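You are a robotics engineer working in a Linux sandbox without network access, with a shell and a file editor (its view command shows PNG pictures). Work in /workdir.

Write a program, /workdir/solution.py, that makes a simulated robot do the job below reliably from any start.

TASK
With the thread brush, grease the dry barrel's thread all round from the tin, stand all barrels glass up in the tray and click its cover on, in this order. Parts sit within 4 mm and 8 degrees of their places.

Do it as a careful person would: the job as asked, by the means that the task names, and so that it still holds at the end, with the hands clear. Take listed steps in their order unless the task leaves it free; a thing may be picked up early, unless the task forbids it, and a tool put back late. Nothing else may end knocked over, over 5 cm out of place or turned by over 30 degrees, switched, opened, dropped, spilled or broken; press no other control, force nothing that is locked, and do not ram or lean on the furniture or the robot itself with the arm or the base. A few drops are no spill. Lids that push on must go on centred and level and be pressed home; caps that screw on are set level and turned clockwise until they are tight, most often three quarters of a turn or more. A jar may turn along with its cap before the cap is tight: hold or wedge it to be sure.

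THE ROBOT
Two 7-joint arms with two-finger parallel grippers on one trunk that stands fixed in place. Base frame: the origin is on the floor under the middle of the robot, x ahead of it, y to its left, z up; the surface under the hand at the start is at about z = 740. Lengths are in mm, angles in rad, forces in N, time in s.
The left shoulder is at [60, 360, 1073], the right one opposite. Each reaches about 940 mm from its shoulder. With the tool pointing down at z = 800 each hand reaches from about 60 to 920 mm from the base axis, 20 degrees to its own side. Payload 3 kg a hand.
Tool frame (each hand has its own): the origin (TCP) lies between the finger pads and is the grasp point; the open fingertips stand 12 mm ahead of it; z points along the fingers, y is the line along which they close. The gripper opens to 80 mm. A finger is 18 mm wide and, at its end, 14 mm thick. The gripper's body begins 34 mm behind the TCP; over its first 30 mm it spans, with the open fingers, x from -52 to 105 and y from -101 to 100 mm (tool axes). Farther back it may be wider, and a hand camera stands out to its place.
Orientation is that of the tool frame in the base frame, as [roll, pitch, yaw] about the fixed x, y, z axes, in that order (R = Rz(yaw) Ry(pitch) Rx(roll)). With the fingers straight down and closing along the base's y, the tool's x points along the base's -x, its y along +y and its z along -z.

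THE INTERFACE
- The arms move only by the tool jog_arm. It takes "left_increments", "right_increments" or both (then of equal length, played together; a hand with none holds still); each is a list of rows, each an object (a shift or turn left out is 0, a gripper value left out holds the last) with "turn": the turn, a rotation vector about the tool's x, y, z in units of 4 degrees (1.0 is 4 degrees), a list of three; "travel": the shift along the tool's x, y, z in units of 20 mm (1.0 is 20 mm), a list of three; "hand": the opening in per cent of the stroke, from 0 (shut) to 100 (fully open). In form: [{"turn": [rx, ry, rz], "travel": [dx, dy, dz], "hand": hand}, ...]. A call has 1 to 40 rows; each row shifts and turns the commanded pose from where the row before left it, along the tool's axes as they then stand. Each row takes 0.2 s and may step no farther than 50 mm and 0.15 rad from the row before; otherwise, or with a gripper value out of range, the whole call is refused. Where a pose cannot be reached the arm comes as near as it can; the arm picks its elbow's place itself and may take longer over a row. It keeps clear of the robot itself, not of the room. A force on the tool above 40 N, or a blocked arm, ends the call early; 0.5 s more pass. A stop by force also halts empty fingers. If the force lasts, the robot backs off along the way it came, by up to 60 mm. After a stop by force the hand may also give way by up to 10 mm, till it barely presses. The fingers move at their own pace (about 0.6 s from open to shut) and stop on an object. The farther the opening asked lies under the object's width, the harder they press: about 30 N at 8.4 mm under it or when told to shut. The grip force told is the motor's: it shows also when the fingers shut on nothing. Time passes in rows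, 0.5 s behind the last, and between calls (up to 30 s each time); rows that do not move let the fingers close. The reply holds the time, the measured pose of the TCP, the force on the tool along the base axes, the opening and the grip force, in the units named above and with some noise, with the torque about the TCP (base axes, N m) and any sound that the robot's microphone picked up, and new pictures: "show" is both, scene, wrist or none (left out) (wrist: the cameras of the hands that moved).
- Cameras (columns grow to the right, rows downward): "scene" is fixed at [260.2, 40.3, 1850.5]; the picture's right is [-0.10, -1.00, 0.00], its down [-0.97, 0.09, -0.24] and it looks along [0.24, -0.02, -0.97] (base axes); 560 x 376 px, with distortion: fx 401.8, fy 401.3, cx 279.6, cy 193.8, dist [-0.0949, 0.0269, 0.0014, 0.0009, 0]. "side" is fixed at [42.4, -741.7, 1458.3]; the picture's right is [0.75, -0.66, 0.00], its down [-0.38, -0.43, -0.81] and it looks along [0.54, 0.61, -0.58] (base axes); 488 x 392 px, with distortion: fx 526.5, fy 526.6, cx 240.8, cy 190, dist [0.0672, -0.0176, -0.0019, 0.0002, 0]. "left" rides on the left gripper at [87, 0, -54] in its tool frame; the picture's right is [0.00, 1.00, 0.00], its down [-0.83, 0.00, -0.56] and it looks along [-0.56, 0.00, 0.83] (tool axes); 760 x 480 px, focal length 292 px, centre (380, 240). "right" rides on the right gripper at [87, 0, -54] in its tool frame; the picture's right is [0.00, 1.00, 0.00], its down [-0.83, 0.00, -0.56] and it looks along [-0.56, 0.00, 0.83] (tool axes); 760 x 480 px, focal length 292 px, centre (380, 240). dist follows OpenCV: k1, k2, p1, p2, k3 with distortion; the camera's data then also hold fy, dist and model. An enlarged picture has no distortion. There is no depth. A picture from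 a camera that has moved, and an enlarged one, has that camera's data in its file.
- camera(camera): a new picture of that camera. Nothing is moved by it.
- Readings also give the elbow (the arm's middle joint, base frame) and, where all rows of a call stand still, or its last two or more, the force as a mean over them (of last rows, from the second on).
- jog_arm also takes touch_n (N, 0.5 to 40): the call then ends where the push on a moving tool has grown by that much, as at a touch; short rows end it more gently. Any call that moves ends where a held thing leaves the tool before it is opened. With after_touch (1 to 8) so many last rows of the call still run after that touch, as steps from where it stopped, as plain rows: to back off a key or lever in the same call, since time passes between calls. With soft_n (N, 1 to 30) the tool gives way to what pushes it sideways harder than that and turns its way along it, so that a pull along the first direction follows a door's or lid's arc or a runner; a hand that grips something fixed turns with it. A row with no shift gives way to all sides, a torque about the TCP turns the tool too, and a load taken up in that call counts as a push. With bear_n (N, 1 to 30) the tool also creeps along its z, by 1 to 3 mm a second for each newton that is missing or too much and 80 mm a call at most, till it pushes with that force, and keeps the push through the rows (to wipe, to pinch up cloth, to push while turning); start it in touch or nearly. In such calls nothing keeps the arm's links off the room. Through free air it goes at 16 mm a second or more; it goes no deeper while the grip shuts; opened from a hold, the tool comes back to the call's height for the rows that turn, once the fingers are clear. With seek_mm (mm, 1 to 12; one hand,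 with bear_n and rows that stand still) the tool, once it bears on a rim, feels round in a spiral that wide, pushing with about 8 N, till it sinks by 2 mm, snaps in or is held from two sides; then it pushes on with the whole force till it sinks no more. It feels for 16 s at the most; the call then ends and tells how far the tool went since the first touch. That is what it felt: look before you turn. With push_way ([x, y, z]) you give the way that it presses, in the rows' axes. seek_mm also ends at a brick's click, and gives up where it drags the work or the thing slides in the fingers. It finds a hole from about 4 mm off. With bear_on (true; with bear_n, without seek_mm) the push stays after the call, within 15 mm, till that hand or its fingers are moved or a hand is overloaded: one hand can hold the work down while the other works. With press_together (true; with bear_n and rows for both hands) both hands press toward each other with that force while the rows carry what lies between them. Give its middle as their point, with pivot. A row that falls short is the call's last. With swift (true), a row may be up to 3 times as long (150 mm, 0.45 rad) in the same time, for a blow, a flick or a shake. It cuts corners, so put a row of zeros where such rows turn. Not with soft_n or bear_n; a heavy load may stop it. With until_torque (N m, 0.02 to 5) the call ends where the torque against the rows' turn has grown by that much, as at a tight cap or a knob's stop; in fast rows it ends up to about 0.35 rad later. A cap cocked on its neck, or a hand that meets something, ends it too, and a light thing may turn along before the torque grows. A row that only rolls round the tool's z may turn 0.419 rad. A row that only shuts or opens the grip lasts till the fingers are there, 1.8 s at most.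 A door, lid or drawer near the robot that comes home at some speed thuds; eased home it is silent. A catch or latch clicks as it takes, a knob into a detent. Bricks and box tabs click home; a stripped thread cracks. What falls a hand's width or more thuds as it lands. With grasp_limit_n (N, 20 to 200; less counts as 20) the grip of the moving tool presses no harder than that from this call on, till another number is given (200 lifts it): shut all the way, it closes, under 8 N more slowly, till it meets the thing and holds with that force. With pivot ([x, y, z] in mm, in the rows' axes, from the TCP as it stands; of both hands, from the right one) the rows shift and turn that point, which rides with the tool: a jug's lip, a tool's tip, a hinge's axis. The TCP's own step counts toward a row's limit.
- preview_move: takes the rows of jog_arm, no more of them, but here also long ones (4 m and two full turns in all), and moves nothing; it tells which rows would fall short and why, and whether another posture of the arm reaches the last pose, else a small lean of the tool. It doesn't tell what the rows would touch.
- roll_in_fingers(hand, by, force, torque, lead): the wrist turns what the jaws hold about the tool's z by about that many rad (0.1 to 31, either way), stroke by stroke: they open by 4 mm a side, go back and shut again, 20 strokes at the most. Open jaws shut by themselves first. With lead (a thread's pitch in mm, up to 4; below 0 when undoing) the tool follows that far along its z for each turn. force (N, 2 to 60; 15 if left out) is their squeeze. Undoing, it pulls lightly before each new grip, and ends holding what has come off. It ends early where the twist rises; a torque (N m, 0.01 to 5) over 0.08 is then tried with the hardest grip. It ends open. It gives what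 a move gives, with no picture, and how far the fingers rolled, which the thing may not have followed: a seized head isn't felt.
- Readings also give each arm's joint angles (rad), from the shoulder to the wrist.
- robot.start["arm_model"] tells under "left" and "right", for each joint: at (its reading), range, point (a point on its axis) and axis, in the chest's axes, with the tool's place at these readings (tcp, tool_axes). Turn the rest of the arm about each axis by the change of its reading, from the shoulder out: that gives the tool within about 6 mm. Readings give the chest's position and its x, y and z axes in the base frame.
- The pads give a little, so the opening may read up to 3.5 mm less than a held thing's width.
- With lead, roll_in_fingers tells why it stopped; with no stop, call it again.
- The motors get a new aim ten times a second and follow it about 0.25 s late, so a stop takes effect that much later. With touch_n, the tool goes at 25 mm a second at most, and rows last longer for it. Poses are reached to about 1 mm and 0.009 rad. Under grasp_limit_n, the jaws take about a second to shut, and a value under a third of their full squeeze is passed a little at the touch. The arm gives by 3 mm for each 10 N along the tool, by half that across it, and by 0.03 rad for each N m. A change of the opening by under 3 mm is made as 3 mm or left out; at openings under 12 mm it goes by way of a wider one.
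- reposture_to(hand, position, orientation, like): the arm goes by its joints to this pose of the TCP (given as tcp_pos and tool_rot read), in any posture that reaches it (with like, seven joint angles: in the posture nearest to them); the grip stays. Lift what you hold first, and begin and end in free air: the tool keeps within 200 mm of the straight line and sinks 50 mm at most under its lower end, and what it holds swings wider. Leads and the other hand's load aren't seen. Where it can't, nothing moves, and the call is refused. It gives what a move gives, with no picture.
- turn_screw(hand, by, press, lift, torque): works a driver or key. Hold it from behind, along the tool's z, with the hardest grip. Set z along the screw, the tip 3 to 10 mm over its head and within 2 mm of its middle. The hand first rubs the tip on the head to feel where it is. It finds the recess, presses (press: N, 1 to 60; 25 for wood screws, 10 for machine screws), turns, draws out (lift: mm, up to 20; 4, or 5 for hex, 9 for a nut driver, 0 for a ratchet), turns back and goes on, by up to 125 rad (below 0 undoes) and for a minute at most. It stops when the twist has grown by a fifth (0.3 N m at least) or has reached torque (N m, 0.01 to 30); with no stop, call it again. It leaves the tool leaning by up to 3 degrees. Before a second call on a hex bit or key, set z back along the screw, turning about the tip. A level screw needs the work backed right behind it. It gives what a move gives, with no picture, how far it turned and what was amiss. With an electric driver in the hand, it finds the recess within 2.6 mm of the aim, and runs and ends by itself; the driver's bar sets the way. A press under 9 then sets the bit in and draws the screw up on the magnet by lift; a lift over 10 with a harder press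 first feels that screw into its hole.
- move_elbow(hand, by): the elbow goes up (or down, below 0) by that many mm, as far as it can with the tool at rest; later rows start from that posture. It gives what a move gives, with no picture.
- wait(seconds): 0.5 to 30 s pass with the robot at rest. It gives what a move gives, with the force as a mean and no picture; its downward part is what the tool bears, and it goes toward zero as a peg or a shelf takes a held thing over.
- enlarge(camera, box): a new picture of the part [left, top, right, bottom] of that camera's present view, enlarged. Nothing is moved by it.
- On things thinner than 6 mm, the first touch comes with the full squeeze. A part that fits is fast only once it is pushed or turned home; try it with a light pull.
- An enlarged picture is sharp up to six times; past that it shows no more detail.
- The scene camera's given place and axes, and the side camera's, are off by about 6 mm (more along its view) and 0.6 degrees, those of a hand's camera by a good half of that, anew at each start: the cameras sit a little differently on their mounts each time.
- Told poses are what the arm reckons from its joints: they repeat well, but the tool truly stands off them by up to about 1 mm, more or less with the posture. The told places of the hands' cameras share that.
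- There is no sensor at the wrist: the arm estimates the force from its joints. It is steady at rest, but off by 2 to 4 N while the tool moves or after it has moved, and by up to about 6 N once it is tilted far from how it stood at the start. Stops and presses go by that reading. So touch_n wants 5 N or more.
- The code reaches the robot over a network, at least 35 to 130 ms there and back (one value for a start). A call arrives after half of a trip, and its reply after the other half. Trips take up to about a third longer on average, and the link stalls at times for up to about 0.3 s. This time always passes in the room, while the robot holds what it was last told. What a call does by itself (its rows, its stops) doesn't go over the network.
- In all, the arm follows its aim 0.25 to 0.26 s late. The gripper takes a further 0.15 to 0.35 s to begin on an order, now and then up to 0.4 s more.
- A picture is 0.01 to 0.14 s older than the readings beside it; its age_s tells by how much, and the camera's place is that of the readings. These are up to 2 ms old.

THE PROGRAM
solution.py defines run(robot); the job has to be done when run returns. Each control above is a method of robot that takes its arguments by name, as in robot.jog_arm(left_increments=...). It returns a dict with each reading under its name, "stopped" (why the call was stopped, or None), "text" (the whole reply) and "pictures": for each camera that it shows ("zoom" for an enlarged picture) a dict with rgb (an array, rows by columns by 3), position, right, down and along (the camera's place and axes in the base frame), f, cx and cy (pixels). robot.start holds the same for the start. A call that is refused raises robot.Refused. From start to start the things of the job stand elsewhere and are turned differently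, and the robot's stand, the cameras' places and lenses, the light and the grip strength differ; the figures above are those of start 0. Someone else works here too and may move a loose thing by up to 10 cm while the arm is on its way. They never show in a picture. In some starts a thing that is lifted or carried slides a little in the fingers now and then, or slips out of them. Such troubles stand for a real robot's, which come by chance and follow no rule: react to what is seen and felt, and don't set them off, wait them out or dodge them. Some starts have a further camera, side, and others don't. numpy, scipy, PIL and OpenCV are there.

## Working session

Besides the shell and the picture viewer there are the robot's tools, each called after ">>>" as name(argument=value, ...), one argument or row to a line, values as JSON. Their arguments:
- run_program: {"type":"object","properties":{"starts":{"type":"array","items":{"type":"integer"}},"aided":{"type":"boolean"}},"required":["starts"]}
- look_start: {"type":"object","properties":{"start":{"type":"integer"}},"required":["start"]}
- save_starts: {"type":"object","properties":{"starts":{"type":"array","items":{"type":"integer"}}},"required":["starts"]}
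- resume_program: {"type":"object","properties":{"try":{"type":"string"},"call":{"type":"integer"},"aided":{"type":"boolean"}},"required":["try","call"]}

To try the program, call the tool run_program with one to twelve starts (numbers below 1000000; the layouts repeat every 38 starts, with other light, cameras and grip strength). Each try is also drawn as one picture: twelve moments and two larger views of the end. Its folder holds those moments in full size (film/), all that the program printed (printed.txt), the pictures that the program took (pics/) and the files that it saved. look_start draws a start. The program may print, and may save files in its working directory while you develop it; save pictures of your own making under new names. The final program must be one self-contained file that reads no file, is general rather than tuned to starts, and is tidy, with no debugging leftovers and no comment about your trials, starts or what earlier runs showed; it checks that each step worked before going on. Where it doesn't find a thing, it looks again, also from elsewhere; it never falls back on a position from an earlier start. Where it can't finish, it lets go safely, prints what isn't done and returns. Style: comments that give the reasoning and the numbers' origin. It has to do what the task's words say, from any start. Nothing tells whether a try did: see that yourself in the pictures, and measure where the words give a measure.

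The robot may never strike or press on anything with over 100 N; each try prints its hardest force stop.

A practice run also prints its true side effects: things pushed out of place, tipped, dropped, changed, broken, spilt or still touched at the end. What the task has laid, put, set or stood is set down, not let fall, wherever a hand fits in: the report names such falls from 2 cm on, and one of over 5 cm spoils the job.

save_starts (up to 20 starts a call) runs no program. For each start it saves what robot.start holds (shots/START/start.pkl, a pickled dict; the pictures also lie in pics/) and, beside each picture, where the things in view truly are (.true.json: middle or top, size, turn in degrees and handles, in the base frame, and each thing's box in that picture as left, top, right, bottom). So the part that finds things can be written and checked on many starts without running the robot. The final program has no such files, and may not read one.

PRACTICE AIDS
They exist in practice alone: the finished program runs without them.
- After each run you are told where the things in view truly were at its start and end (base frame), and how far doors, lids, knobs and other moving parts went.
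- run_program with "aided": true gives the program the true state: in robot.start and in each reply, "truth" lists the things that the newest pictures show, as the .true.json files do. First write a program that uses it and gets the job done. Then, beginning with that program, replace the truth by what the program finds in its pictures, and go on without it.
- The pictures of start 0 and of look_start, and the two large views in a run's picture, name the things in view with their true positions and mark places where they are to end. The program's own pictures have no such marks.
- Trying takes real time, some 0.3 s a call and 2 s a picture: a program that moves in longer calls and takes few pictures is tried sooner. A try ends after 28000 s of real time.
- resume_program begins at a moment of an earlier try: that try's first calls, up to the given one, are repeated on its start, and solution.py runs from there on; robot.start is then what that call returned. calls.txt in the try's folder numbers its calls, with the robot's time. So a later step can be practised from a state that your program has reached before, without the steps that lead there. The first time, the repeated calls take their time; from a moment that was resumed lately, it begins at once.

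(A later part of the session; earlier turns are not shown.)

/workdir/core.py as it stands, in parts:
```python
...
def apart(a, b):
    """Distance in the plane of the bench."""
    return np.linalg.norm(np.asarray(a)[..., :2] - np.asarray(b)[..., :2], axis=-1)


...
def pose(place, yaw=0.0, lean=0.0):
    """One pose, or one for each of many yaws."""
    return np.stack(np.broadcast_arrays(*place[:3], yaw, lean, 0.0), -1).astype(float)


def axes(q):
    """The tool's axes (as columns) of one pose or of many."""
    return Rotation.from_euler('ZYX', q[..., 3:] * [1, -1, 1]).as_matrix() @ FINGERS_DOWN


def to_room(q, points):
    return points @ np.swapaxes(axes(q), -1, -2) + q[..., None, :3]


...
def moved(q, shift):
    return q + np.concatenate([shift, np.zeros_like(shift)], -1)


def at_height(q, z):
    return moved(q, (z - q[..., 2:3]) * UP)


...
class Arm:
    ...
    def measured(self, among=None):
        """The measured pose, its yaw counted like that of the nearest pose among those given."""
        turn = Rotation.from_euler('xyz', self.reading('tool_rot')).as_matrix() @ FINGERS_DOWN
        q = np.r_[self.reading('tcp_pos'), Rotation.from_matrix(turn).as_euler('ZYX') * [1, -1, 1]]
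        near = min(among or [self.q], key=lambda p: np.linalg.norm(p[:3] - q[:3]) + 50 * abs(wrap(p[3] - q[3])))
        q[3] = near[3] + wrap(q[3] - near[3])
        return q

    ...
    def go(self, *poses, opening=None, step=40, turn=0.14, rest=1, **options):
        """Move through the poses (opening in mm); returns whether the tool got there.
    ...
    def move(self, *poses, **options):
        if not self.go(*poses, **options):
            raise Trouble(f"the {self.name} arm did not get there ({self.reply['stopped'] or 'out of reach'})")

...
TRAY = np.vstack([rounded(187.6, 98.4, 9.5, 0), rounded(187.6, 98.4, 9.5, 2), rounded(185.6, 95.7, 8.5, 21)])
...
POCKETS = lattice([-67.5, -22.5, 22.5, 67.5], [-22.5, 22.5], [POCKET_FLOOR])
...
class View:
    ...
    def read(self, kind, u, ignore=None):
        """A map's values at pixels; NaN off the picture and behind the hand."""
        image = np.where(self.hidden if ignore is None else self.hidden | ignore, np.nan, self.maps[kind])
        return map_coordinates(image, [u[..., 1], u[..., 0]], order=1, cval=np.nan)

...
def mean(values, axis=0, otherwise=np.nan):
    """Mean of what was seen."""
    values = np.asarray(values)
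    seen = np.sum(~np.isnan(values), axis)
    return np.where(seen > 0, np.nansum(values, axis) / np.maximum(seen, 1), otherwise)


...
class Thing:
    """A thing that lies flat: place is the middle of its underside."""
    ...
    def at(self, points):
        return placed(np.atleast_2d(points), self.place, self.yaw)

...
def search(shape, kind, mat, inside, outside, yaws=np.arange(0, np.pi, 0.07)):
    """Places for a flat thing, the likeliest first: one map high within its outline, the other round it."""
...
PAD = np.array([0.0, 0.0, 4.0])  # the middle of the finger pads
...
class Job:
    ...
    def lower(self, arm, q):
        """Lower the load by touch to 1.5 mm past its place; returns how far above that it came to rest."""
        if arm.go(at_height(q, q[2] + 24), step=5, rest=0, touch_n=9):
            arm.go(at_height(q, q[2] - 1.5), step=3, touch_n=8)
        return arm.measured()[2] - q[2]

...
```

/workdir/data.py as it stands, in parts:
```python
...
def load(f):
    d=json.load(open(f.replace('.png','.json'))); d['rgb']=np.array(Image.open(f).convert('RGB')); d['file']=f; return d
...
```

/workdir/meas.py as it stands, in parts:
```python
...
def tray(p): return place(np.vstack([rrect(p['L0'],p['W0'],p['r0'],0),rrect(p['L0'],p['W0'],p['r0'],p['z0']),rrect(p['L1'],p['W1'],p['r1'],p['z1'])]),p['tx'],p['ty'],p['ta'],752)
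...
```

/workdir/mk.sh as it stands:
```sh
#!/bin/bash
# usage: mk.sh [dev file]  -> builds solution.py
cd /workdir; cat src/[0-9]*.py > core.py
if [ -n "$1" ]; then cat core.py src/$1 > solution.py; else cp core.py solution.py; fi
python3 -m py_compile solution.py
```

>>> run_program(
  starts=[90,85,91,96,98,105,111,92,42,76,93,82],
  aided=true,
)

```text
start 90: the program ran to its end; ended at 1110 s after 490 calls; force stops 0; side effects: none; picture: runs/031_start90/film.png
truly, at the start (base frame, mm): thread brush middle [570.0, -45.0, 774.0], turned 90.0 degrees; dry barrel middle [783.0, 4.0, 770.0], turned -127.0 degrees; small blister tray middle [765.0, -156.0, 763.0], turned 72.0 degrees; finished barrel middle [684.0, 304.0, 770.0], turned 161.0 degrees; finished barrel middle [885.0, 187.0, 752.0], turned -88.0 degrees; finished barrel middle [770.0, 320.0, 770.0], turned 149.0 degrees; finished barrel middle [555.0, 112.0, 770.0], turned -171.0 degrees; finished barrel middle [727.0, 6.0, 770.0], turned -150.0 degrees; finished barrel middle [724.0, 109.0, 770.0], turned -35.0 degrees; finished barrel middle [804.0, 110.0, 770.0], turned -140.0 degrees; small clear cover middle [827.0, -385.0, 762.0], turned -167.0 degrees; grease tin middle [634.0, -117.0, 762.0], turned -93.0 degrees; lot hole plate middle [725.0, 215.0, 754.0], turned -94.0 degrees
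truly, at the end (base frame, mm): thread brush middle [571.0, -49.0, 774.0], turned 90.0 degrees; finished barrel middle [764.0, -85.0, 774.0], turned -160.0 degrees; small blister tray middle [765.0, -155.0, 763.0], turned 71.0 degrees; finished barrel middle [780.0, -183.0, 774.0], turned 52.0 degrees; finished barrel middle [721.0, -210.0, 774.0], turned 128.0 degrees; finished barrel middle [793.0, -140.0, 774.0], turned 161.0 degrees; finished barrel middle [736.0, -167.0, 774.0], turned -164.0 degrees; finished barrel middle [751.0, -126.0, 774.0], turned -45.0 degrees; finished barrel middle [765.0, -227.0, 774.0], turned 167.0 degrees; dry barrel middle [807.0, -99.0, 774.0], turned -174.0 degrees; small clear cover middle [765.0, -155.0, 790.0], turned -109.0 degrees

start 85: the program ran to its end; ended at 577 s after 280 calls; force stops 0; side effects: none; picture: runs/031_start85/film.png
truly, at the start (base frame, mm): thread brush middle [520.0, -195.0, 774.0], turned 90.0 degrees; dry barrel middle [743.0, -354.0, 758.0], turned 139.0 degrees; small blister tray middle [690.0, -145.0, 763.0], turned -90.0 degrees; finished barrel middle [594.0, -57.0, 770.0], turned 41.0 degrees; finished barrel middle [653.0, -14.0, 770.0], turned -170.0 degrees; finished barrel middle [766.0, 176.0, 770.0], turned -46.0 degrees; finished barrel middle [617.0, 177.0, 770.0], turned -106.0 degrees; finished barrel middle [500.0, 142.0, 770.0], turned -135.0 degrees; finished barrel middle [501.0, 88.0, 770.0], turned 144.0 degrees; finished barrel middle [749.0, -282.0, 770.0], turned 29.0 degrees; small clear cover middle [635.0, -489.0, 762.0], turned 151.0 degrees; grease tin middle [587.0, -275.0, 762.0], turned -81.0 degrees; lot hole plate middle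 [675.0, 65.0, 754.0], turned -94.0 degrees
truly, at the end (base frame, mm): thread brush middle [519.0, -197.0, 774.0], turned 90.0 degrees; finished barrel middle [712.0, -211.0, 774.0], turned -123.0 degrees; small blister tray middle [691.0, -143.0, 763.0], turned -90.0 degrees; finished barrel middle [667.0, -75.0, 774.0], turned 22.0 degrees; finished barrel middle [668.0, -121.0, 774.0], turned 167.0 degrees; finished barrel middle [668.0, -209.0, 774.0], turned -29.0 degrees; finished barrel middle [714.0, -75.0, 774.0], turned -160.0 degrees; finished barrel middle [713.0, -119.0, 774.0], turned 126.0 degrees; finished barrel middle [668.0, -165.0, 774.0], turned 18.0 degrees; dry barrel middle [713.0, -164.0, 774.0], turned 161.0 degrees; small clear cover middle [691.0, -143.0, 790.0], turned -90.0 degrees; grease tin middle [587.0, -275.0, 762.0], turned -81.0 degrees

start 91: the program ran to its end; ended at 1089 s after 491 calls; force stops 0; side effects: none; picture: runs/031_start91/film.png
truly, at the start (base frame, mm): thread brush middle [620.0, -95.0, 774.0], turned 90.0 degrees; dry barrel middle [711.0, 62.0, 770.0], turned 47.0 degrees; small blister tray middle [766.0, -50.0, 763.0], turned 18.0 degrees; finished barrel middle [559.0, -127.0, 770.0], turned -31.0 degrees; finished barrel middle [812.0, 72.0, 770.0], turned 42.0 degrees; finished barrel middle [901.0, 55.0, 770.0], turned 85.0 degrees; finished barrel middle [620.0, 186.0, 770.0], turned 120.0 degrees; finished barrel middle [775.0, 272.0, 770.0], turned 111.0 degrees; finished barrel middle [869.0, 274.0, 770.0], turned -131.0 degrees; finished barrel middle [718.0, 271.0, 770.0], turned -166.0 degrees; small clear cover middle [721.0, -438.0, 762.0], turned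 54.0 degrees; grease tin middle [691.0, -185.0, 762.0], turned -94.0 degrees; lot hole plate middle [775.0, 165.0, 754.0], turned -94.0 degrees
truly, at the end (base frame, mm): thread brush middle [621.0, -97.0, 774.0], turned 90.0 degrees; finished barrel middle [824.0, -11.0, 774.0], turned 148.0 degrees; small blister tray middle [767.0, -51.0, 763.0], turned 18.0 degrees; finished barrel middle [840.0, -51.0, 774.0], turned -116.0 degrees; finished barrel middle [794.0, -66.0, 774.0], turned 70.0 degrees; finished barrel middle [710.0, -94.0, 774.0], turned 24.0 degrees; finished barrel middle [751.0, -79.0, 774.0], turned 101.0 degrees; finished barrel middle [695.0, -51.0, 774.0], turned -135.0 degrees; finished barrel middle [782.0, -25.0, 774.0], turned 62.0 degrees; dry barrel middle [740.0, -36.0, 774.0], turned 40.0 degrees; small clear cover middle [767.0, -51.0, 790.0], turned 18.0 degrees

start 96: the program ran to its end; ended at 534 s after 255 calls; force stops 0; side effects: none; picture: runs/031_start96/film.png
truly, at the start (base frame, mm): thread brush middle [570.0, -195.0, 774.0], turned 90.0 degrees; dry barrel middle [558.0, -19.0, 770.0], turned -160.0 degrees; small blister tray middle [738.0, -118.0, 763.0], turned -92.0 degrees; finished barrel middle [515.0, -100.0, 770.0], turned -130.0 degrees; finished barrel middle [625.0, -92.0, 770.0], turned -53.0 degrees; finished barrel middle [734.0, -264.0, 770.0], turned 65.0 degrees; finished barrel middle [562.0, 47.0, 770.0], turned 32.0 degrees; finished barrel middle [835.0, -37.0, 770.0], turned -54.0 degrees; finished barrel middle [780.0, 157.0, 770.0], turned 127.0 degrees; finished barrel middle [644.0, -28.0, 770.0], turned -41.0 degrees; small clear cover middle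 [898.0, -517.0, 762.0], turned -133.0 degrees; grease tin middle [635.0, -282.0, 762.0], turned -106.0 degrees; lot hole plate middle [725.0, 65.0, 754.0], turned -94.0 degrees
truly, at the end (base frame, mm): thread brush middle [570.0, -195.0, 774.0], turned 90.0 degrees; finished barrel middle [761.0, -187.0, 774.0], turned -34.0 degrees; small blister tray middle [741.0, -119.0, 763.0], turned -92.0 degrees; finished barrel middle [766.0, -51.0, 774.0], turned -152.0 degrees; finished barrel middle [763.0, -143.0, 774.0], turned -53.0 degrees; finished barrel middle [718.0, -97.0, 774.0], turned 80.0 degrees; finished barrel middle [765.0, -96.0, 774.0], turned 22.0 degrees; finished barrel middle [717.0, -185.0, 774.0], turned 149.0 degrees; finished barrel middle [719.0, -141.0, 774.0], turned 152.0 degrees; dry barrel middle [721.0, -51.0, 774.0], turned -167.0 degrees; small clear cover middle [741.0, -119.0, 790.0], turned -92.0 degrees; grease tin middle [635.0, -281.0, 762.0], turned -106.0 degrees

start 98: the program ran to its end; ended at 813 s after 372 calls; force stops 0; side effects: none; picture: runs/031_start98/film.png
truly, at the start (base frame, mm): thread brush middle [470.0, -145.0, 774.0], turned 90.0 degrees; dry barrel middle [690.0, -243.0, 770.0], turned -109.0 degrees; small blister tray middle [641.0, -73.0, 763.0], turned -93.0 degrees; finished barrel middle [439.0, -79.0, 770.0], turned 83.0 degrees; finished barrel middle [556.0, -116.0, 770.0], turned -172.0 degrees; finished barrel middle [508.0, -73.0, 770.0], turned 80.0 degrees; finished barrel middle [715.0, 207.0, 770.0], turned -89.0 degrees; finished barrel middle [586.0, 217.0, 770.0], turned 47.0 degrees; finished barrel middle [667.0, 211.0, 770.0], turned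 -15.0 degrees; finished barrel middle [539.0, -18.0, 770.0], turned 66.0 degrees; small clear cover middle [625.0, -385.0, 762.0], turned 3.0 degrees; grease tin middle [609.0, -241.0, 762.0], turned -80.0 degrees; lot hole plate middle [625.0, 115.0, 754.0], turned -94.0 degrees
truly, at the end (base frame, mm): thread brush middle [471.0, -142.0, 773.0], turned 91.0 degrees; finished barrel middle [663.0, -141.0, 774.0], turned -127.0 degrees; small blister tray middle [643.0, -72.0, 763.0], turned -93.0 degrees; finished barrel middle [668.0, -51.0, 774.0], turned 15.0 degrees; finished barrel middle [626.0, -3.0, 774.0], turned 32.0 degrees; finished barrel middle [618.0, -136.0, 774.0], turned -95.0 degrees; finished barrel middle [623.0, -48.0, 774.0], turned 49.0 degrees; finished barrel middle [621.0, -93.0, 774.0], turned -25.0 degrees; finished barrel middle [666.0, -95.0, 774.0], turned 67.0 degrees; dry barrel middle [670.0, -5.0, 774.0], turned 152.0 degrees; small clear cover middle [643.0, -72.0, 790.0], turned 87.0 degrees; grease tin middle [609.0, -241.0, 762.0], turned -80.0 degrees

start 105: the program ran to its end; ended at 567 s after 260 calls; force stops 0; side effects: none; picture: runs/031_start105/film.png
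truly, at the start (base frame, mm): thread brush middle [520.0, -95.0, 774.0], turned 90.0 degrees; dry barrel middle [608.0, -39.0, 770.0], turned 8.0 degrees; small blister tray middle [743.0, -24.0, 763.0], turned -81.0 degrees; finished barrel middle [842.0, 161.0, 752.0], turned 91.0 degrees; finished barrel middle [520.0, 103.0, 770.0], turned 136.0 degrees; finished barrel middle [487.0, -163.0, 770.0], turned -85.0 degrees; finished barrel middle [766.0, 255.0, 770.0], turned 150.0 degrees; finished barrel middle [729.0, -183.0, 770.0], turned 67.0 degrees; finished barrel middle [515.0, 217.0, 770.0], turned 32.0 degrees; finished barrel middle [593.0, 256.0, 770.0], turned 176.0 degrees; small clear cover middle [619.0, -365.0, 762.0], turned -161.0 degrees; grease tin middle [591.0, -121.0, 762.0], turned -92.0 degrees; lot hole plate middle [675.0, 165.0, 754.0], turned -94.0 degrees; tray leaflet middle [985.0, -29.0, 873.0], turned -96.0 degrees
truly, at the end (base frame, mm): thread brush middle [520.0, -96.0, 774.0], turned 90.0 degrees; finished barrel middle [775.0, -88.0, 774.0], turned 126.0 degrees; small blister tray middle [742.0, -23.0, 763.0], turned -81.0 degrees; finished barrel middle [731.0, -93.0, 774.0], turned -35.0 degrees; finished barrel middle [761.0, 4.0, 774.0], turned 28.0 degrees; finished barrel middle [710.0, 42.0, 774.0], turned 154.0 degrees; finished barrel middle [724.0, -49.0, 774.0], turned 77.0 degrees; finished barrel middle [768.0, -42.0, 774.0], turned 18.0 degrees; finished barrel middle [716.0, -4.0, 774.0], turned -165.0 degrees; dry barrel middle [755.0, 48.0, 774.0], turned 20.0 degrees; small clear cover middle [742.0, -23.0, 790.0], turned -81.0 degrees

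start 111: the program ran to its end; ended at 778 s after 364 calls; force stops 0; side effects: none; picture: runs/031_start111/film.png
truly, at the start (base frame, mm): thread brush middle [520.0, -195.0, 774.0], turned 90.0 degrees; dry barrel middle [589.0, -275.0, 770.0], turned 173.0 degrees; small blister tray middle [771.0, -119.0, 763.0], turned -92.0 degrees; finished barrel middle [666.0, 163.0, 770.0], turned 139.0 degrees; finished barrel middle [631.0, -30.0, 770.0], turned 78.0 degrees; finished barrel middle [515.0, 57.0, 770.0], turned -106.0 degrees; finished barrel middle [835.0, 83.0, 752.0], turned 92.0 degrees; finished barrel middle [633.0, -175.0, 770.0], turned -177.0 degrees; finished barrel middle [746.0, 163.0, 770.0], turned -138.0 degrees; finished barrel middle [797.0, 177.0, 770.0], turned -14.0 degrees; small clear cover middle [741.0, -489.0, 762.0], turned 155.0 degrees; lot hole plate middle [675.0, 65.0, 754.0], turned -94.0 degrees; grease tin middle [673.0, -267.0, 762.0], turned -84.0 degrees
truly, at the end (base frame, mm): thread brush middle [521.0, -196.0, 774.0], turned 90.0 degrees; finished barrel middle [792.0, -185.0, 774.0], turned 139.0 degrees; small blister tray middle [771.0, -118.0, 763.0], turned -92.0 degrees; finished barrel middle [792.0, -141.0, 774.0], turned 72.0 degrees; finished barrel middle [794.0, -96.0, 774.0], turned -70.0 degrees; finished barrel middle [746.0, -186.0, 774.0], turned 63.0 degrees; finished barrel middle [751.0, -50.0, 774.0], turned 154.0 degrees; finished barrel middle [748.0, -96.0, 774.0], turned 141.0 degrees; finished barrel middle [747.0, -140.0, 774.0], turned -6.0 degrees; dry barrel middle [796.0, -50.0, 774.0], turned 141.0 degrees; small clear cover middle [771.0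, -118.0, 790.0], turned -92.0 degrees; grease tin middle [673.0, -267.0, 762.0], turned -84.0 degrees

start 92: the program ran to its end; ended at 881 s after 414 calls; force stops 0; side effects: none; picture: runs/031_start92/film.png
truly, at the start (base frame, mm): thread brush middle [570.0, -195.0, 774.0], turned 90.0 degrees; dry barrel middle [576.0, 62.0, 770.0], turned -69.0 degrees; small blister tray middle [736.0, -143.0, 763.0], turned 90.0 degrees; finished barrel middle [587.0, -44.0, 770.0], turned -68.0 degrees; finished barrel middle [645.0, -45.0, 770.0], turned 54.0 degrees; finished barrel middle [710.0, 3.0, 770.0], turned -96.0 degrees; finished barrel middle [806.0, 175.0, 770.0], turned -113.0 degrees; finished barrel middle [827.0, -51.0, 770.0], turned -131.0 degrees; finished barrel middle [854.0, 11.0, 770.0], turned -105.0 degrees; finished barrel middle [624.0, 156.0, 770.0], turned -177.0 degrees; small clear cover middle [738.0, -517.0, 762.0], turned -14.0 degrees; grease tin middle [630.0, -250.0, 762.0], turned -102.0 degrees; lot hole plate middle [725.0, 65.0, 754.0], turned -94.0 degrees
truly, at the end (base frame, mm): thread brush middle [571.0, -197.0, 774.0], turned 90.0 degrees; finished barrel middle [715.0, -77.0, 774.0], turned -124.0 degrees; small blister tray middle [737.0, -145.0, 763.0], turned 90.0 degrees; finished barrel middle [760.0, -122.0, 774.0], turned -65.0 degrees; finished barrel middle [759.0, -212.0, 774.0], turned 74.0 degrees; finished barrel middle [714.0, -123.0, 774.0], turned -114.0 degrees; finished barrel middle [714.0, -213.0, 774.0], turned 71.0 degrees; finished barrel middle [714.0, -168.0, 774.0], turned -127.0 degrees; finished barrel middle [758.0, -167.0, 774.0], turned 169.0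 degrees; dry barrel middle [761.0, -77.0, 774.0], turned -86.0 degrees; small clear cover middle [737.0, -145.0, 790.0], turned 90.0 degrees; grease tin middle [630.0, -250.0, 762.0], turned -102.0 degrees

start 42: the program ran to its end; ended at 1312 s after 644 calls; force stops 0; side effects: none; picture: runs/031_start42/film.png
truly, at the start (base frame, mm): thread brush middle [470.0, -245.0, 774.0], turned 90.0 degrees; dry barrel middle [447.0, -48.0, 770.0], turned 58.0 degrees; small blister tray middle [631.0, -184.0, 763.0], turned 65.0 degrees; finished barrel middle [442.0, 9.0, 770.0], turned 70.0 degrees; finished barrel middle [504.0, -95.0, 770.0], turned -116.0 degrees; finished barrel middle [718.0, 77.0, 770.0], turned -109.0 degrees; finished barrel middle [758.0, -233.0, 770.0], turned -131.0 degrees; finished barrel middle [589.0, 184.0, 752.0], turned -177.0 degrees; finished barrel middle [509.0, -22.0, 770.0], turned -67.0 degrees; finished barrel middle [663.0, 117.0, 770.0], turned 170.0 degrees; small clear cover middle [509.0, -467.0, 762.0], turned -8.0 degrees; grease tin middle [590.0, -347.0, 762.0], turned -93.0 degrees; lot hole plate middle [625.0, 15.0, 754.0], turned -94.0 degrees
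truly, at the end (base frame, mm): thread brush middle [470.0, -243.0, 774.0], turned 91.0 degrees; dry barrel middle [641.0, -114.0, 774.0], turned -16.0 degrees; small blister tray middle [631.0, -184.0, 763.0], turned 65.0 degrees; finished barrel middle [680.0, -132.0, 774.0], turned 1.0 degrees; finished barrel middle [662.0, -174.0, 774.0], turned -129.0 degrees; finished barrel middle [625.0, -256.0, 774.0], turned -80.0 degrees; finished barrel middle [601.0, -195.0, 774.0], turned -147.0 degrees; finished barrel middle [582.0, -235.0, 774.0], turned 174.0 degrees; finished barrel middle [642.0, -215.0, 774.0], turned -105.0 degrees; finished barrel middle [620.0, -153.0, 774.0], turned 122.0 degrees; small clear cover middle [509.0, -467.0, 762.0], turned -8.0 degrees; grease tin middle [590.0, -347.0, 762.0], turned -93.0 degrees

start 76: the program ran to its end; ended at 574 s after 272 calls; force stops 0; side effects: none; picture: runs/031_start76/film.png
truly, at the start (base frame, mm): thread brush middle [420.0, -95.0, 774.0], turned 90.0 degrees; dry barrel middle [692.0, -39.0, 770.0], turned -128.0 degrees; small blister tray middle [590.0, -45.0, 763.0], turned -90.0 degrees; finished barrel middle [427.0, 77.0, 770.0], turned 19.0 degrees; finished barrel middle [493.0, 281.0, 770.0], turned -170.0 degrees; finished barrel middle [499.0, 26.0, 770.0], turned -10.0 degrees; finished barrel middle [677.0, 278.0, 770.0], turned -39.0 degrees; finished barrel middle [476.0, -104.0, 770.0], turned -99.0 degrees; finished barrel middle [708.0, 184.0, 770.0], turned -34.0 degrees; finished barrel middle [586.0, 253.0, 770.0], turned -30.0 degrees; small clear cover middle [575.0, -422.0, 762.0], turned 80.0 degrees; grease tin middle [518.0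, -193.0, 762.0], turned -81.0 degrees; lot hole plate middle [575.0, 165.0, 754.0], turned -94.0 degrees; tray leaflet middle [860.0, 80.0, 873.0], turned -96.0 degrees
truly, at the end (base frame, mm): thread brush middle [420.0, -95.0, 774.0], turned 91.0 degrees; finished barrel middle [611.0, -112.0, 774.0], turned 10.0 degrees; small blister tray middle [589.0, -46.0, 763.0], turned -90.0 degrees; finished barrel middle [611.0, 23.0, 774.0], turned 5.0 degrees; finished barrel middle [566.0, -22.0, 774.0], turned 131.0 degrees; finished barrel middle [566.0, -68.0, 774.0], turned -50.0 degrees; finished barrel middle [612.0, -69.0, 774.0], turned -148.0 degrees; finished barrel middle [565.0, -113.0, 774.0], turned -32.0 degrees; finished barrel middle [566.0, 22.0, 774.0], turned -29.0 degrees; dry barrel middle [610.0, -23.0, 774.0], turned -152.0 degrees; small clear cover middle [589.0, -46.0, 790.0], turned 90.0 degrees; grease tin middle [518.0, -193.0, 762.0], turned -81.0 degrees

start 93: the program ran to its end; ended at 596 s after 273 calls; force stops 0; side effects: none; picture: runs/031_start93/film.png
truly, at the start (base frame, mm): thread brush middle [570.0, -195.0, 774.0], turned 90.0 degrees; dry barrel middle [563.0, 107.0, 770.0], turned 53.0 degrees; small blister tray middle [722.0, -136.0, 763.0], turned 168.0 degrees; finished barrel middle [795.0, -5.0, 770.0], turned -23.0 degrees; finished barrel middle [714.0, 174.0, 770.0], turned -177.0 degrees; finished barrel middle [569.0, -32.0, 770.0], turned -165.0 degrees; finished barrel middle [709.0, -23.0, 770.0], turned -51.0 degrees; finished barrel middle [527.0, 22.0, 770.0], turned -16.0 degrees; finished barrel middle [797.0, 160.0, 770.0], turned -30.0 degrees; finished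 barrel middle [845.0, -8.0, 770.0], turned 44.0 degrees; small clear cover middle [705.0, -540.0, 762.0], turned 25.0 degrees; grease tin middle [640.0, -285.0, 762.0], turned -90.0 degrees; lot hole plate middle [725.0, 65.0, 754.0], turned -94.0 degrees
truly, at the end (base frame, mm): thread brush middle [571.0, -193.0, 774.0], turned 90.0 degrees; finished barrel middle [660.0, -145.0, 774.0], turned -56.0 degrees; small blister tray middle [730.0, -137.0, 763.0], turned 167.0 degrees; finished barrel middle [748.0, -165.0, 774.0], turned -19.0 degrees; finished barrel middle [713.0, -111.0, 774.0], turned -161.0 degrees; finished barrel middle [793.0, -174.0, 774.0], turned 176.0 degrees; finished barrel middle [759.0, -120.0, 774.0], turned -89.0 degrees; finished barrel middle [802.0, -131.0, 774.0], turned -38.0 degrees; finished barrel middle [704.0, -155.0, 774.0], turned 144.0 degrees; dry barrel middle [670.0, -100.0, 774.0], turned 31.0 degrees; small clear cover middle [730.0, -137.0, 790.0], turned -13.0 degrees; grease tin middle [640.0, -285.0, 762.0], turned -90.0 degrees

start 82: the program ran to its end; ended at 669 s after 304 calls; force stops 0; side effects: none; picture: runs/031_start82/film.png
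truly, at the start (base frame, mm): thread brush middle [570.0, -95.0, 774.0], turned 90.0 degrees; dry barrel middle [625.0, -56.0, 770.0], turned 154.0 degrees; small blister tray middle [757.0, -60.0, 763.0], turned -88.0 degrees; finished barrel middle [626.0, 64.0, 770.0], turned -3.0 degrees; finished barrel middle [809.0, 76.0, 770.0], turned -6.0 degrees; finished barrel middle [546.0, 95.0, 770.0], turned 56.0 degrees; finished barrel middle [840.0, -20.0, 770.0], turned -175.0 degrees; finished barrel middle [670.0, -76.0, 770.0], turned 102.0 degrees; finished barrel middle [635.0, -2.0, 770.0], turned 154.0 degrees; finished barrel middle [785.0, 278.0, 770.0], turned -161.0 degrees; small clear cover middle [669.0, -478.0, 762.0], turned -69.0 degrees; lot hole plate middle [725.0, 165.0, 754.0], turned -94.0 degrees; grease tin middle [632.0, -156.0, 762.0], turned -106.0 degrees
truly, at the end (base frame, mm): thread brush middle [570.0, -97.0, 774.0], turned 90.0 degrees; finished barrel middle [783.0, -129.0, 774.0], turned 149.0 degrees; small blister tray middle [759.0, -62.0, 763.0], turned -88.0 degrees; finished barrel middle [782.0, -83.0, 774.0], turned -12.0 degrees; finished barrel middle [737.0, -85.0, 774.0], turned -4.0 degrees; finished barrel middle [781.0, 7.0, 774.0], turned -12.0 degrees; finished barrel middle [738.0, -130.0, 774.0], turned 144.0 degrees; finished barrel middle [782.0, -39.0, 774.0], turned -175.0 degrees; finished barrel middle [737.0, -41.0, 774.0], turned -170.0 degrees; dry barrel middle [734.0, 5.0, 774.0], turned 73.0 degrees; small clear cover middle [759.0, -62.0, 790.0], turned 92.0 degrees
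```

```bash
cd /workdir; python3 rep.py 031
```

```text
== 031_start42 cream [0.57, 0.81, 0.81, 0.8] coat [0.96] tuft 0.81 low 1.4 1.1 0.2 0.0 -0.5 0.3 0.0 -0.2 -0.3 -0.9 0.0
    [] inplace 0.82 1.6
  # 70 grease>load_brush>measure_brush>roll_to stopped in row 11 (left hand): the held thing left the tool[]
Starting over from a fresh look: the left arm did not get there (stopped in row 11 (left hand): the held thing left the tool; the commanded pose is now the measured one)
  # 253 seat_next>deliver>travel stopped in row 22 (left hand): the held thing left the tool[]
Starting over from a fresh look: the left arm did not get there (stopped in row 22 (left hand): the held thing left the tool; the commanded pose is now the measured one)
Starting over from a fresh look: the cover has been moved
Starting over from a fresh look: the cover has been moved
Starting over from a fresh look: the cover has been moved
Starting over from a fresh look: the cover has been moved
Starting over from a fresh look: the cover has been moved
Starting over from a fresh look: the cover has been moved
Starting over from a fresh look: the cover has been moved
Starting over from a fresh look: the cover has been moved
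Starting over from a fresh look: the cover has been moved
Starting over from a fresh look: the cover has been moved
Not done: clicking the cover on
== 031_start76 cream [0.58, 0.81, 0.81] coat [0.79] tuft 0.8 low 0.6 0.4 -0.2 -0.4 12.5 0.0 0.8 -0.2 0.0 0.3 -0.3
    ['touch True [0.7 0.6 0.5]', 'pressed True [ 0.9  0.3 -0.4] [-2.4 -0.8  2.2]'] inplace 0.97 2.8
Starting over from a fresh look: a barrel did not go down into its place
   held 264 small cle [ 2.1  0.2 -9.3] tilt 1
The job is done.
== 031_start82 cream [0.64, 0.82, 0.82] coat [0.86] tuft 0.66 low 1.8 0.3 13.1 0.4 0.2 -0.2 13.1 0.3 -0.6 0.0 0.2 -0.1 0.1
    ['touch True [ 0.7 -0.4  1.1]', 'pressed True [ 1.7 -0.1 -0. ] [-1.2  2.   4.3]'] inplace 1.0 2.6
Starting over from a fresh look: a barrel did not go down into its place
Starting over from a fresh look: a barrel did not go down into its place
   held 296 small cle [ 1.7 -0.4 -9.6] tilt 0
The job is done.
== 031_start85 cream [0.62, 0.79, 0.79] coat [0.75] tuft 0.74 low -0.4 2.1 12.1 -0.8 0.0 -0.1 -0.2 0.4 -0.3 0.4 -0.6 0.0
    ['touch True [ 0.7 -0.   1.1]', 'pressed True [ 1.2  0.2 -0.3] [ 0.4 -1.4  2.2]'] inplace 0.97 1.7
Starting over from a fresh look: a barrel did not go down into its place
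   held 272 small cle [-0.2  0.3 -9.2] tilt 0
The job is done.
== 031_start90 cream [0.63, 0.81, 0.82, 0.78, 0.82, 0.79, 0.8] coat [0.56, 0.74] tuft 0.63 low 2.3 15.8 2.8 0.3 3.3 -0.2 0.1 -0.2 -0.3 -0.1 0.1 -0.8 -1.7 0.0 -1.0 -0.3
    ['touch True [0.4 0.3 0.6]', 'pressed True [ 1.  -0.  -0.5] [0.  1.3 5. ]'] inplace 0.84 2.0
Starting over from a fresh look: the thread is not greased all round
  # 102 clear_hands>put_back>lower>lower None ['left hand out of reach, approached as far as the arm can: row 4 (row 4: the arm is stretched; short by 4.0 mm and 0.0 rad)']
Starting over from a fresh look: the tin is not where it was
Starting over from a fresh look: a barrel is not where it was
   held 241 thread br [-5.4  0.4  1.9] tilt 23
plan 387 t 888 seat_next 0 left 7.9 [891.8, 187.4, 757.4, -3.1, -0.5] [530.0, 148.0, 769.4, -1.6, -0.5]
Starting over from a fresh look: the cover has been moved
   held 482 small cle [-1.5 -0.1 -9.4] tilt 0
The job is done.
== 031_start91 cream [0.6, 0.81, 0.81] coat [0.88] tuft 0.76 low 2.7 0.7 -0.2 -0.1 12.0 -0.4 0.1 0.2 -0.2 13.1 0.1 0.1 13.2 -0.3 18.7 -0.1 1.7
    ['touch True [0.5 0.1 0.3]', 'pressed True [ 1.3  0.5 -1. ] [-1.  -1.9  3.6]'] inplace 0.99 2.7
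Starting over from a fresh look: a barrel did not go down into its place
Starting over from a fresh look: a barrel did not go down into its place
Starting over from a fresh look: a barrel did not go down into its place
   held 305 finished  [-2.6 -1.5  3.6] tilt 0
Starting over from a fresh look: a barrel did not go down into its place
Starting over from a fresh look: a barrel is not where it was
Starting over from a fresh look: a barrel is not where it was
Starting over from a fresh look: a barrel is not where it was
Starting over from a fresh look: a barrel is not where it was
Starting over from a fresh look: a barrel is not where it was
   held 483 small cle [ -0.6   1.2 -10.1] tilt 0
The job is done.
== 031_start92 cream [0.58, 0.81, 0.81] coat [0.89] tuft 0.76 low -0.8 12.9 -0.1 0.1 -0.2 -0.1 -0.2 0.0 13.6 0.4 13.4 0.2 13.3 0.8 12.9 0.1 -0.4 0.0 -0.3
    ['touch True [ 0.2 -0.5  0.5]', 'pressed True [ 1.1 -0.4 -0.7] [-1.9 -1.1  3.7]'] inplace 1.0 3.2
Starting over from a fresh look: a barrel did not go down into its place
Starting over from a fresh look: a barrel did not go down into its place
Starting over from a fresh look: a barrel did not go down into its place
Starting over from a fresh look: a barrel did not go down into its place
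Starting over from a fresh look: a barrel did not go down into its place
   held 406 small cle [ 0.3 -0.5 -9.4] tilt 1
The job is done.
== 031_start93 cream [0.59, 0.82, 0.8] coat [0.87] tuft 0.72 low 1.7 0.5 -0.8 -0.1 -0.1 -0.1 -0.3 0.7 12.1 1.6 0.4
    ['touch False [0.4 0.2 1.5]', 'seek False [ 6.6 -1.9  1.3]', 'pressed True [ 8.6 -2.   0.1] [-0.6  0.2 -0.1]'] inplace 1.0 2.6
Starting over from a fresh look: a barrel did not go down into its place
   held 264 small cle [ 1.4  0.7 -8.6] tilt 0
The job is done.
== 031_start96 cream [0.59, 0.82, 0.81] coat [0.94] tuft 0.73 low 1.0 -0.3 0.5 0.4 0.1 0.2 -0.2 -0.4 -0.7
    ['touch True [ 0.3 -0.3  0.7]', 'pressed True [ 1.6 -1.  -0.3] [-0.8  0.4  2.2]'] inplace 0.99 1.8
Starting over from a fresh look: a barrel is not where it was
   held 247 small cle [ 6.  -0.2 -7.6] tilt 0
The job is done.
== 031_start98 cream [0.58, 0.58, 0.82, 0.82] coat [0.94] tuft 0.8 low -0.1 -0.0 -1.9 2.3 2.1 -0.2 -0.2 0.0 -0.1 12.8 0.1 -0.5 -0.5 -0.2
    ['touch True [ 0.7  0.3 -0. ]', 'pressed True [ 1.2  0.4 -1. ] [-1.6 -0.3  2.1]'] inplace 0.99 1.9
  # 56 grease>load_brush>dip>travel stopped in row 8 (left hand): the held thing left the tool[]
Starting over from a fresh look: the right arm did not get there (stopped in row 8 (left hand): the held thing left the tool; the commanded pose is now the measured one)
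  # 158 grease>coat_is_whole>roll_to stopped in row 5 (left hand): the held thing left the tool[]
Starting over from a fresh look: the left arm did not get there (stopped in row 5 (left hand): the held thing left the tool; the commanded pose is now the measured one)
Starting over from a fresh look: a barrel did not go down into its place
   held 364 small cle [  1.1   0.4 -10. ] tilt 1
The job is done.
== 031_start105 cream [0.58, 0.81, 0.81] coat [0.82] tuft 0.8 low 1.8 0.2 -0.7 -0.1 0.2 -0.1 -0.6 0.6 -0.1 0.5 -0.2
    ['touch True [ 0.2 -0.6  0.3]', 'pressed True [ 1.   0.3 -0.7] [-0.4 -1.   4.4]'] inplace 1.0 1.3
plan 193 t 411 seat_next 0 left 7.5 [850.0, 161.1, 756.4, -3.1, -0.3] [540.0, 149.0, 768.4, -1.6, -0.3]
   held 252 small cle [  0.8   0.7 -10.1] tilt 1
The job is done.
== 031_start111 cream [0.58, 0.82, 0.82] coat [0.95] tuft 0.78 low -0.4 0.6 -0.2 0.2 -0.6 0.5 0.4 2.5 2.2 -0.6 -1.0 0.3 0.0
    ['touch True [ 0.9 -0.4  0.4]', 'pressed True [ 1.7  0.4 -0.6] [-0.3  0.2  2.1]'] inplace 1.0 1.3
  # 142 seat_next>deliver>travel stopped in row 5 (right hand): the held thing left the tool[]
Starting over from a fresh look: the right arm did not get there (stopped in row 5 (right hand): the held thing left the tool; the commanded pose is now the measured one)
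Starting over from a fresh look: a barrel is not where it was
  # 233 seat_next>take_barrel>take stopped in row 4 (right hand): the held thing left the tool[]
Starting over from a fresh look: the right arm did not get there (stopped in row 4 (right hand): the held thing left the tool; the commanded pose is now the measured one)
plan 297 t 633 seat_next 0 left 9.0 [831.4, 84.5, 756.9, 0.1, 0.3] [590.0, -56.6, 768.9, -1.6, 0.3]
   held 356 small cle [ 0.7 -0.1 -9.6] tilt 0
The job is done.
```

```bash
cd /workdir
cat > t2.py <<'E'
import json,glob,re,sys,numpy as np
exec(open('core.py').read())
np.set_printoptions(suppress=True,precision=1,linewidth=170)
rows=[]
for d in sorted(glob.glob(f'runs/{sys.argv[1]}_*')):
    L=json.load(open(d+'/log.json'))['log']; out=open(d+'/out.txt').read().split('\n')
    for l in L:
        if 'deliver' not in l['tag']: continue
        i=[k for k,x in enumerate(out) if x.startswith(f"   held {l['n']} ")]
        if not i: continue
        low=next((float(x.split()[1]) for x in out[i[0]:] if x.startswith('   lower')),None)
        q=np.array(l['q']); P=to_room(q,np.array(l['loads'][l['hand']])); exp=(P[:24].mean(0)+P[48:].mean(0))/2
        T=[t for t in l['truth'] if 'blister' in t['name']][0]; tray=Thing(TRAY,[*T['centre'][:2],752],np.radians(T['yaw']))
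        b=min([t for t in l['truth'] if 'barrel' in t['name']],key=lambda t:np.linalg.norm(exp-t['centre']))
        pk=tray.at(POCKETS); pk=pk[apart(pk,exp).argmin()]
        R=axes(pose(q[:3],q[3]))
        inhand=((b['centre']-exp)@R)[:2]; aim=((exp-pk)@R)[:2]; tot=inhand+aim
        rows.append([*inhand,*aim,np.linalg.norm(tot),low,q[4]])
        if low>5 or np.linalg.norm(tot)>2.7: print(d[9:],l['n'],l['hand'][0],'lean',q[4].round(2),'inhand',inhand,'aim',aim,'tot',np.linalg.norm(tot).round(1),'low',low,'tilt',b['tilt'])
rows=np.array(rows); print(len(rows),'mean',rows.mean(0),'std',rows.std(0))
E
python3 t2.py 031
```

```text
start105 143 r lean 0.0 inhand [ 1.3 -0.1] aim [ 1.6 -0.3] tot 3.0 low 0.2 tilt 1
start111 292 l lean 0.36 inhand [ 1.2 -0.1] aim [ 0.5 -2.1] tot 2.7 low -0.6 tilt 1
start76 147 r lean 0.0 inhand [ 0.4 -0.4] aim [0.3 0.3] tot 0.7 low 12.5 tilt 0
start82 117 r lean 0.17 inhand [-1.7 -0.4] aim [-0.7 -1.2] tot 2.9 low 13.1 tilt 1
start82 153 r lean 0.17 inhand [-1.9 -0.2] aim [-0.5 -1.4] tot 2.9 low 0.2 tilt 0
start82 179 r lean 0.17 inhand [ 1.  -0.2] aim [ 2.2 -0.7] tot 3.3 low 13.1 tilt 1
start85 116 l lean 0.0 inhand [ 0.  -0.2] aim [1.1 1.3] tot 1.6 low 12.1 tilt 0
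start85 245 l lean 0.35 inhand [ 1.4 -0.7] aim [1.5 0.1] tot 2.9 low 0.0 tilt 0
start91 145 l lean -0.35 inhand [0.8 1.2] aim [0.5 0.4] tot 2.1 low 12.0 tilt 0
start91 220 l lean 0.17 inhand [ 2.4 -1.5] aim [ 0.1 -0.6] tot 3.2 low 13.1 tilt 0
start91 269 l lean 0.7 inhand [-2.1 -1.3] aim [-1.6  0.9] tot 3.8 low 13.2 tilt 1
start91 305 l lean 0.69 inhand [-4.3 -1.5] aim [-0.3 -0.1] tot 4.8 low 18.7 tilt 0
start91 456 l lean 0.7 inhand [ 0.1 -1. ] aim [-2.8  0.8] tot 2.8 low 1.7 tilt 1
start92 102 l lean 0.0 inhand [-0.6 -0.3] aim [-0.5  1.4] tot 1.6 low 12.9 tilt 0
start92 205 l lean 0.18 inhand [-0.7  0.5] aim [ 0.  -1.9] tot 1.6 low 13.6 tilt 0
start92 241 l lean 0.18 inhand [-1.4  0.3] aim [-1.4 -1. ] tot 2.9 low 13.4 tilt 0
start92 277 l lean 0.18 inhand [-2.3  0.5] aim [-0.5 -1.2] tot 2.9 low 13.3 tilt 1
start92 313 l lean 0.18 inhand [-0.4 -0.1] aim [-1.  -2.1] tot 2.5 low 12.9 tilt 0
start93 203 r lean 0.52 inhand [-2.8  0. ] aim [ 1.5 -0.5] tot 1.4 low 12.1 tilt 4
start98 275 l lean -0.0 inhand [-0.4  0. ] aim [-0.3 -0.3] tot 0.7 low 12.8 tilt 1
111 mean [-0.1  0.   0.  -0.1  1.5  1.8  0.1] std [1.2 0.6 1.1 0.9 0.8 4.6 0.2]
```

```bash
cd /workdir; cat > t2.py <<'E'
import json,glob,re,sys,numpy as np
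exec(open('core.py').read())
np.set_printoptions(suppress=True,precision=2,linewidth=170)
rows=[]
for d in sorted(glob.glob(f'runs/{sys.argv[1]}_*')):
    L=json.load(open(d+'/log.json'))['log']; out=open(d+'/out.txt').read().split('\n')
    plans=[(int(x.split()[1]),eval(re.search(r'\[.*?\]',x)[0])) for x in out if x.startswith('plan')]
    for l,l2 in zip(L,L[1:]):
        if not l['tag'].endswith('take_barrel') or 'deliver' not in l2['tag']: continue
        take=[p for n,p in plans if n<l['n']][-1]; q=np.array(l['q']); qq=pose(take[:3],q[3],q[4])
        c=to_room(qq,PAD[None])[0]
        b=min([t for t in l['truth'] if 'barrel' in t['name']],key=lambda t:apart(c,t['centre']))
        R=axes(pose(q[:3],q[3])); e_s=((b['centre']-c)@R)[:2]
        q2=np.array(l2['q']); P=to_room(q2,np.array(l2['loads'][l2['hand']])); exp=(P[:24].mean(0)+P[48:].mean(0))/2
        b2=min([t for t in l2['truth'] if 'barrel' in t['name']],key=lambda t:np.linalg.norm(exp-t['centre']))
        e_h=((b2['centre']-exp)@axes(pose(q2[:3],q2[3])))[:2]
        if np.abs(e_s).max()<6: rows.append([q[4],*e_s,*e_h])
rows=np.array(rows)
for lo,hi in((-1,-.1),(-.1,.1),(.1,.25),(.25,1)):
    r=rows[(rows[:,0]>lo)&(rows[:,0]<=hi)]; print(lo,hi,len(r),'mean',r.mean(0)[1:],'rms',np.sqrt((r**2).mean(0))[1:],'corr',np.corrcoef(r[:,1],r[:,3])[0,1].round(2))
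E
python3 t2.py 031
```

```text
-1 -0.1 6 mean [ 0.47 -0.3   0.22  0.32] rms [1.43 0.77 0.39 0.83] corr 0.68
-0.1 0.1 59 mean [ 0.22  0.25 -0.04  0.11] rms [0.78 0.73 1.03 0.45] corr 0.37
0.1 0.25 20 mean [-0.05  0.5  -0.41 -0.06] rms [0.86 0.93 1.35 0.46] corr 0.13
0.25 1 16 mean [ 0.67  0.34 -0.06 -0.44] rms [1.15 1.46 1.71 0.86] corr -0.42
```

```bash
cd /workdir; cat > src/dev_c2.py <<'E'

def run(robot):
    job=Job(robot); arm=job.left
    def show(tag):
        r=robot.camera(camera='left'); arm.reply0=r
        b=min([t for t in r['truth'] if 'barrel' in t['name']],key=lambda t:apart(t['centre'],arm.q))
        print(tag,[(t['centre'],t['yaw'],t['tilt']) for t in r['truth'] if 'blister' in t['name']],b['centre'],b['tilt'])
    q=at_height(arm.q,791); show('hover')
    for off in [(0,0,0),(2.5,0,0),(0,-3,0),(-3.5,0,0),(3,4,0)]:
        p=moved(q,np.array(off,float)); arm.move(at_height(p,820),step=10)
        h=job.lower(arm,p); print(off,'h',h.round(1))
        for k in range(3):
            if h<6: break
            t=arm.reply['t']
            arm.go(rest=5,bear_n=9,seek_mm=4); arm.q=arm.measured(); h=arm.q[2]-q[2]
            print('  seek',round(arm.reply['t']-t,1),(arm.q-p)[:3].round(1),[l[-75:] for l in arm.reply['text'].split('\n') if not l.startswith(('left','right','chest','t:'))])
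        show('  end')
        arm.move(at_height(arm.q,820),step=5)
E
./mk.sh dev_c2.py
```

```text
(no output)
```

>>> resume_program(
  try="031_start92",
  call=101,
  aided=true,
)

```text
start 92: the program ran to its end; ended at 298 s after 33 calls; force stops 0; side effects: tu dry is still touched; picture: runs/032_start92/film.png
truly, at the start (base frame, mm): thread brush middle [570.0, -195.0, 774.0], turned 90.0 degrees; dry barrel middle [576.0, 62.0, 770.0], turned -69.0 degrees; small blister tray middle [736.0, -143.0, 763.0], turned 90.0 degrees; finished barrel middle [587.0, -44.0, 770.0], turned -68.0 degrees; finished barrel middle [645.0, -45.0, 770.0], turned 54.0 degrees; finished barrel middle [710.0, 3.0, 770.0], turned -96.0 degrees; finished barrel middle [806.0, 175.0, 770.0], turned -113.0 degrees; finished barrel middle [827.0, -51.0, 770.0], turned -131.0 degrees; finished barrel middle [854.0, 11.0, 770.0], turned -105.0 degrees; finished barrel middle [624.0, 156.0, 770.0], turned -177.0 degrees; small clear cover middle [738.0, -517.0, 762.0], turned -14.0 degrees; grease tin middle [630.0, -250.0, 762.0], turned -102.0 degrees; lot hole plate middle [725.0, 65.0, 754.0], turned -94.0 degrees
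truly, at the end (base frame, mm): thread brush middle [571.0, -197.0, 774.0], turned 90.0 degrees; dry barrel middle [716.0, -74.0, 803.0], turned -72.0 degrees; small blister tray middle [738.0, -141.0, 763.0], turned 90.0 degrees; finished barrel middle [587.0, -44.0, 770.0], turned -68.0 degrees; finished barrel middle [645.0, -45.0, 770.0], turned 54.0 degrees; finished barrel middle [710.0, 3.0, 770.0], turned -96.0 degrees; finished barrel middle [806.0, 175.0, 770.0], turned -113.0 degrees; finished barrel middle [827.0, -51.0, 770.0], turned -131.0 degrees; finished barrel middle [854.0, 11.0, 770.0], turned -105.0 degrees; finished barrel middle [624.0, 156.0, 770.0], turned -177.0 degrees; small clear cover middle [738.0, -517.0, 762.0], turned -14.0 degrees; lot hole plate middle [725.0, 65.0, 754.0], turned -94.0 degrees; grease tin middle [630.0, -250.0, 762.0], turned -102.0 degrees; tray leaflet middle [1034.0, -81.0, 873.0], turned -95.0 degrees
hover [([736.0, -143.0, 763.0], 90.0, 0)] [715.0, -76.0, 825.0] 0
(0, 0, 0) h 13.0
  seek 3.9 [ 0.7  1.9 -0.3] ['the left tool went since the first touch: [0.2, 2.2, -12.9]', 'gain, or is held from two sides; the commanded pose is now the measured one']
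  end [([736.0, -143.0, 763.0], 90.0, 0)] [716.0, -75.0, 774.0] 0
(2.5, 0, 0) h 12.9
  seek 4.0 [-1.3  1.6 -0.2] ['the left tool went since the first touch: [-1.6, 1.9, -13.0]', 'gain, or is held from two sides; the commanded pose is now the measured one']
  end [([738.0, -143.0, 763.0], 89.0, 0)] [717.0, -75.0, 774.0] 0
(0, -3, 0) h 17.8
  seek 6.5 [ 0.5  3.5 -0.2] ['the left tool went since the first touch: [-0.5, 3.7, -17.9]', 'gain, or is held from two sides; the commanded pose is now the measured one']
  end [([738.0, -143.0, 763.0], 89.0, 0)] [716.0, -76.0, 774.0] 0
(-3.5, 0, 0) h 17.7
  seek 4.6 [ 0.8  3.3 12.1] ['the left tool went since the first touch: [0.1, 3.9, -5.7]', 'gain, or is held from two sides; the commanded pose is now the measured one']
  seek 3.2 [ 0.9  3.  -0.7] ['the left tool went since the first touch: [0.0, -0.6, -12.6]', 'gain, or is held from two sides; the commanded pose is now the measured one']
  end [([736.0, -141.0, 763.0], 90.0, 0)] [713.0, -74.0, 774.0] 0
(3, 4, 0) h 17.6
  seek 5.9 [-2.5  1.5 12.1] ['the left tool went since the first touch: [-3.7, 1.6, -5.4]', 'gain, or is held from two sides; the commanded pose is now the measured one']
  seek 5.0 [-2.4 -1.2 -0.7] ['the left tool went since the first touch: [0.0, -2.2, -12.7]', 'gain, or is held from two sides; the commanded pose is now the measured one']
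  end [([738.0, -141.0, 763.0], 90.0, 0)] [716.0, -74.0, 774.0] 1
```

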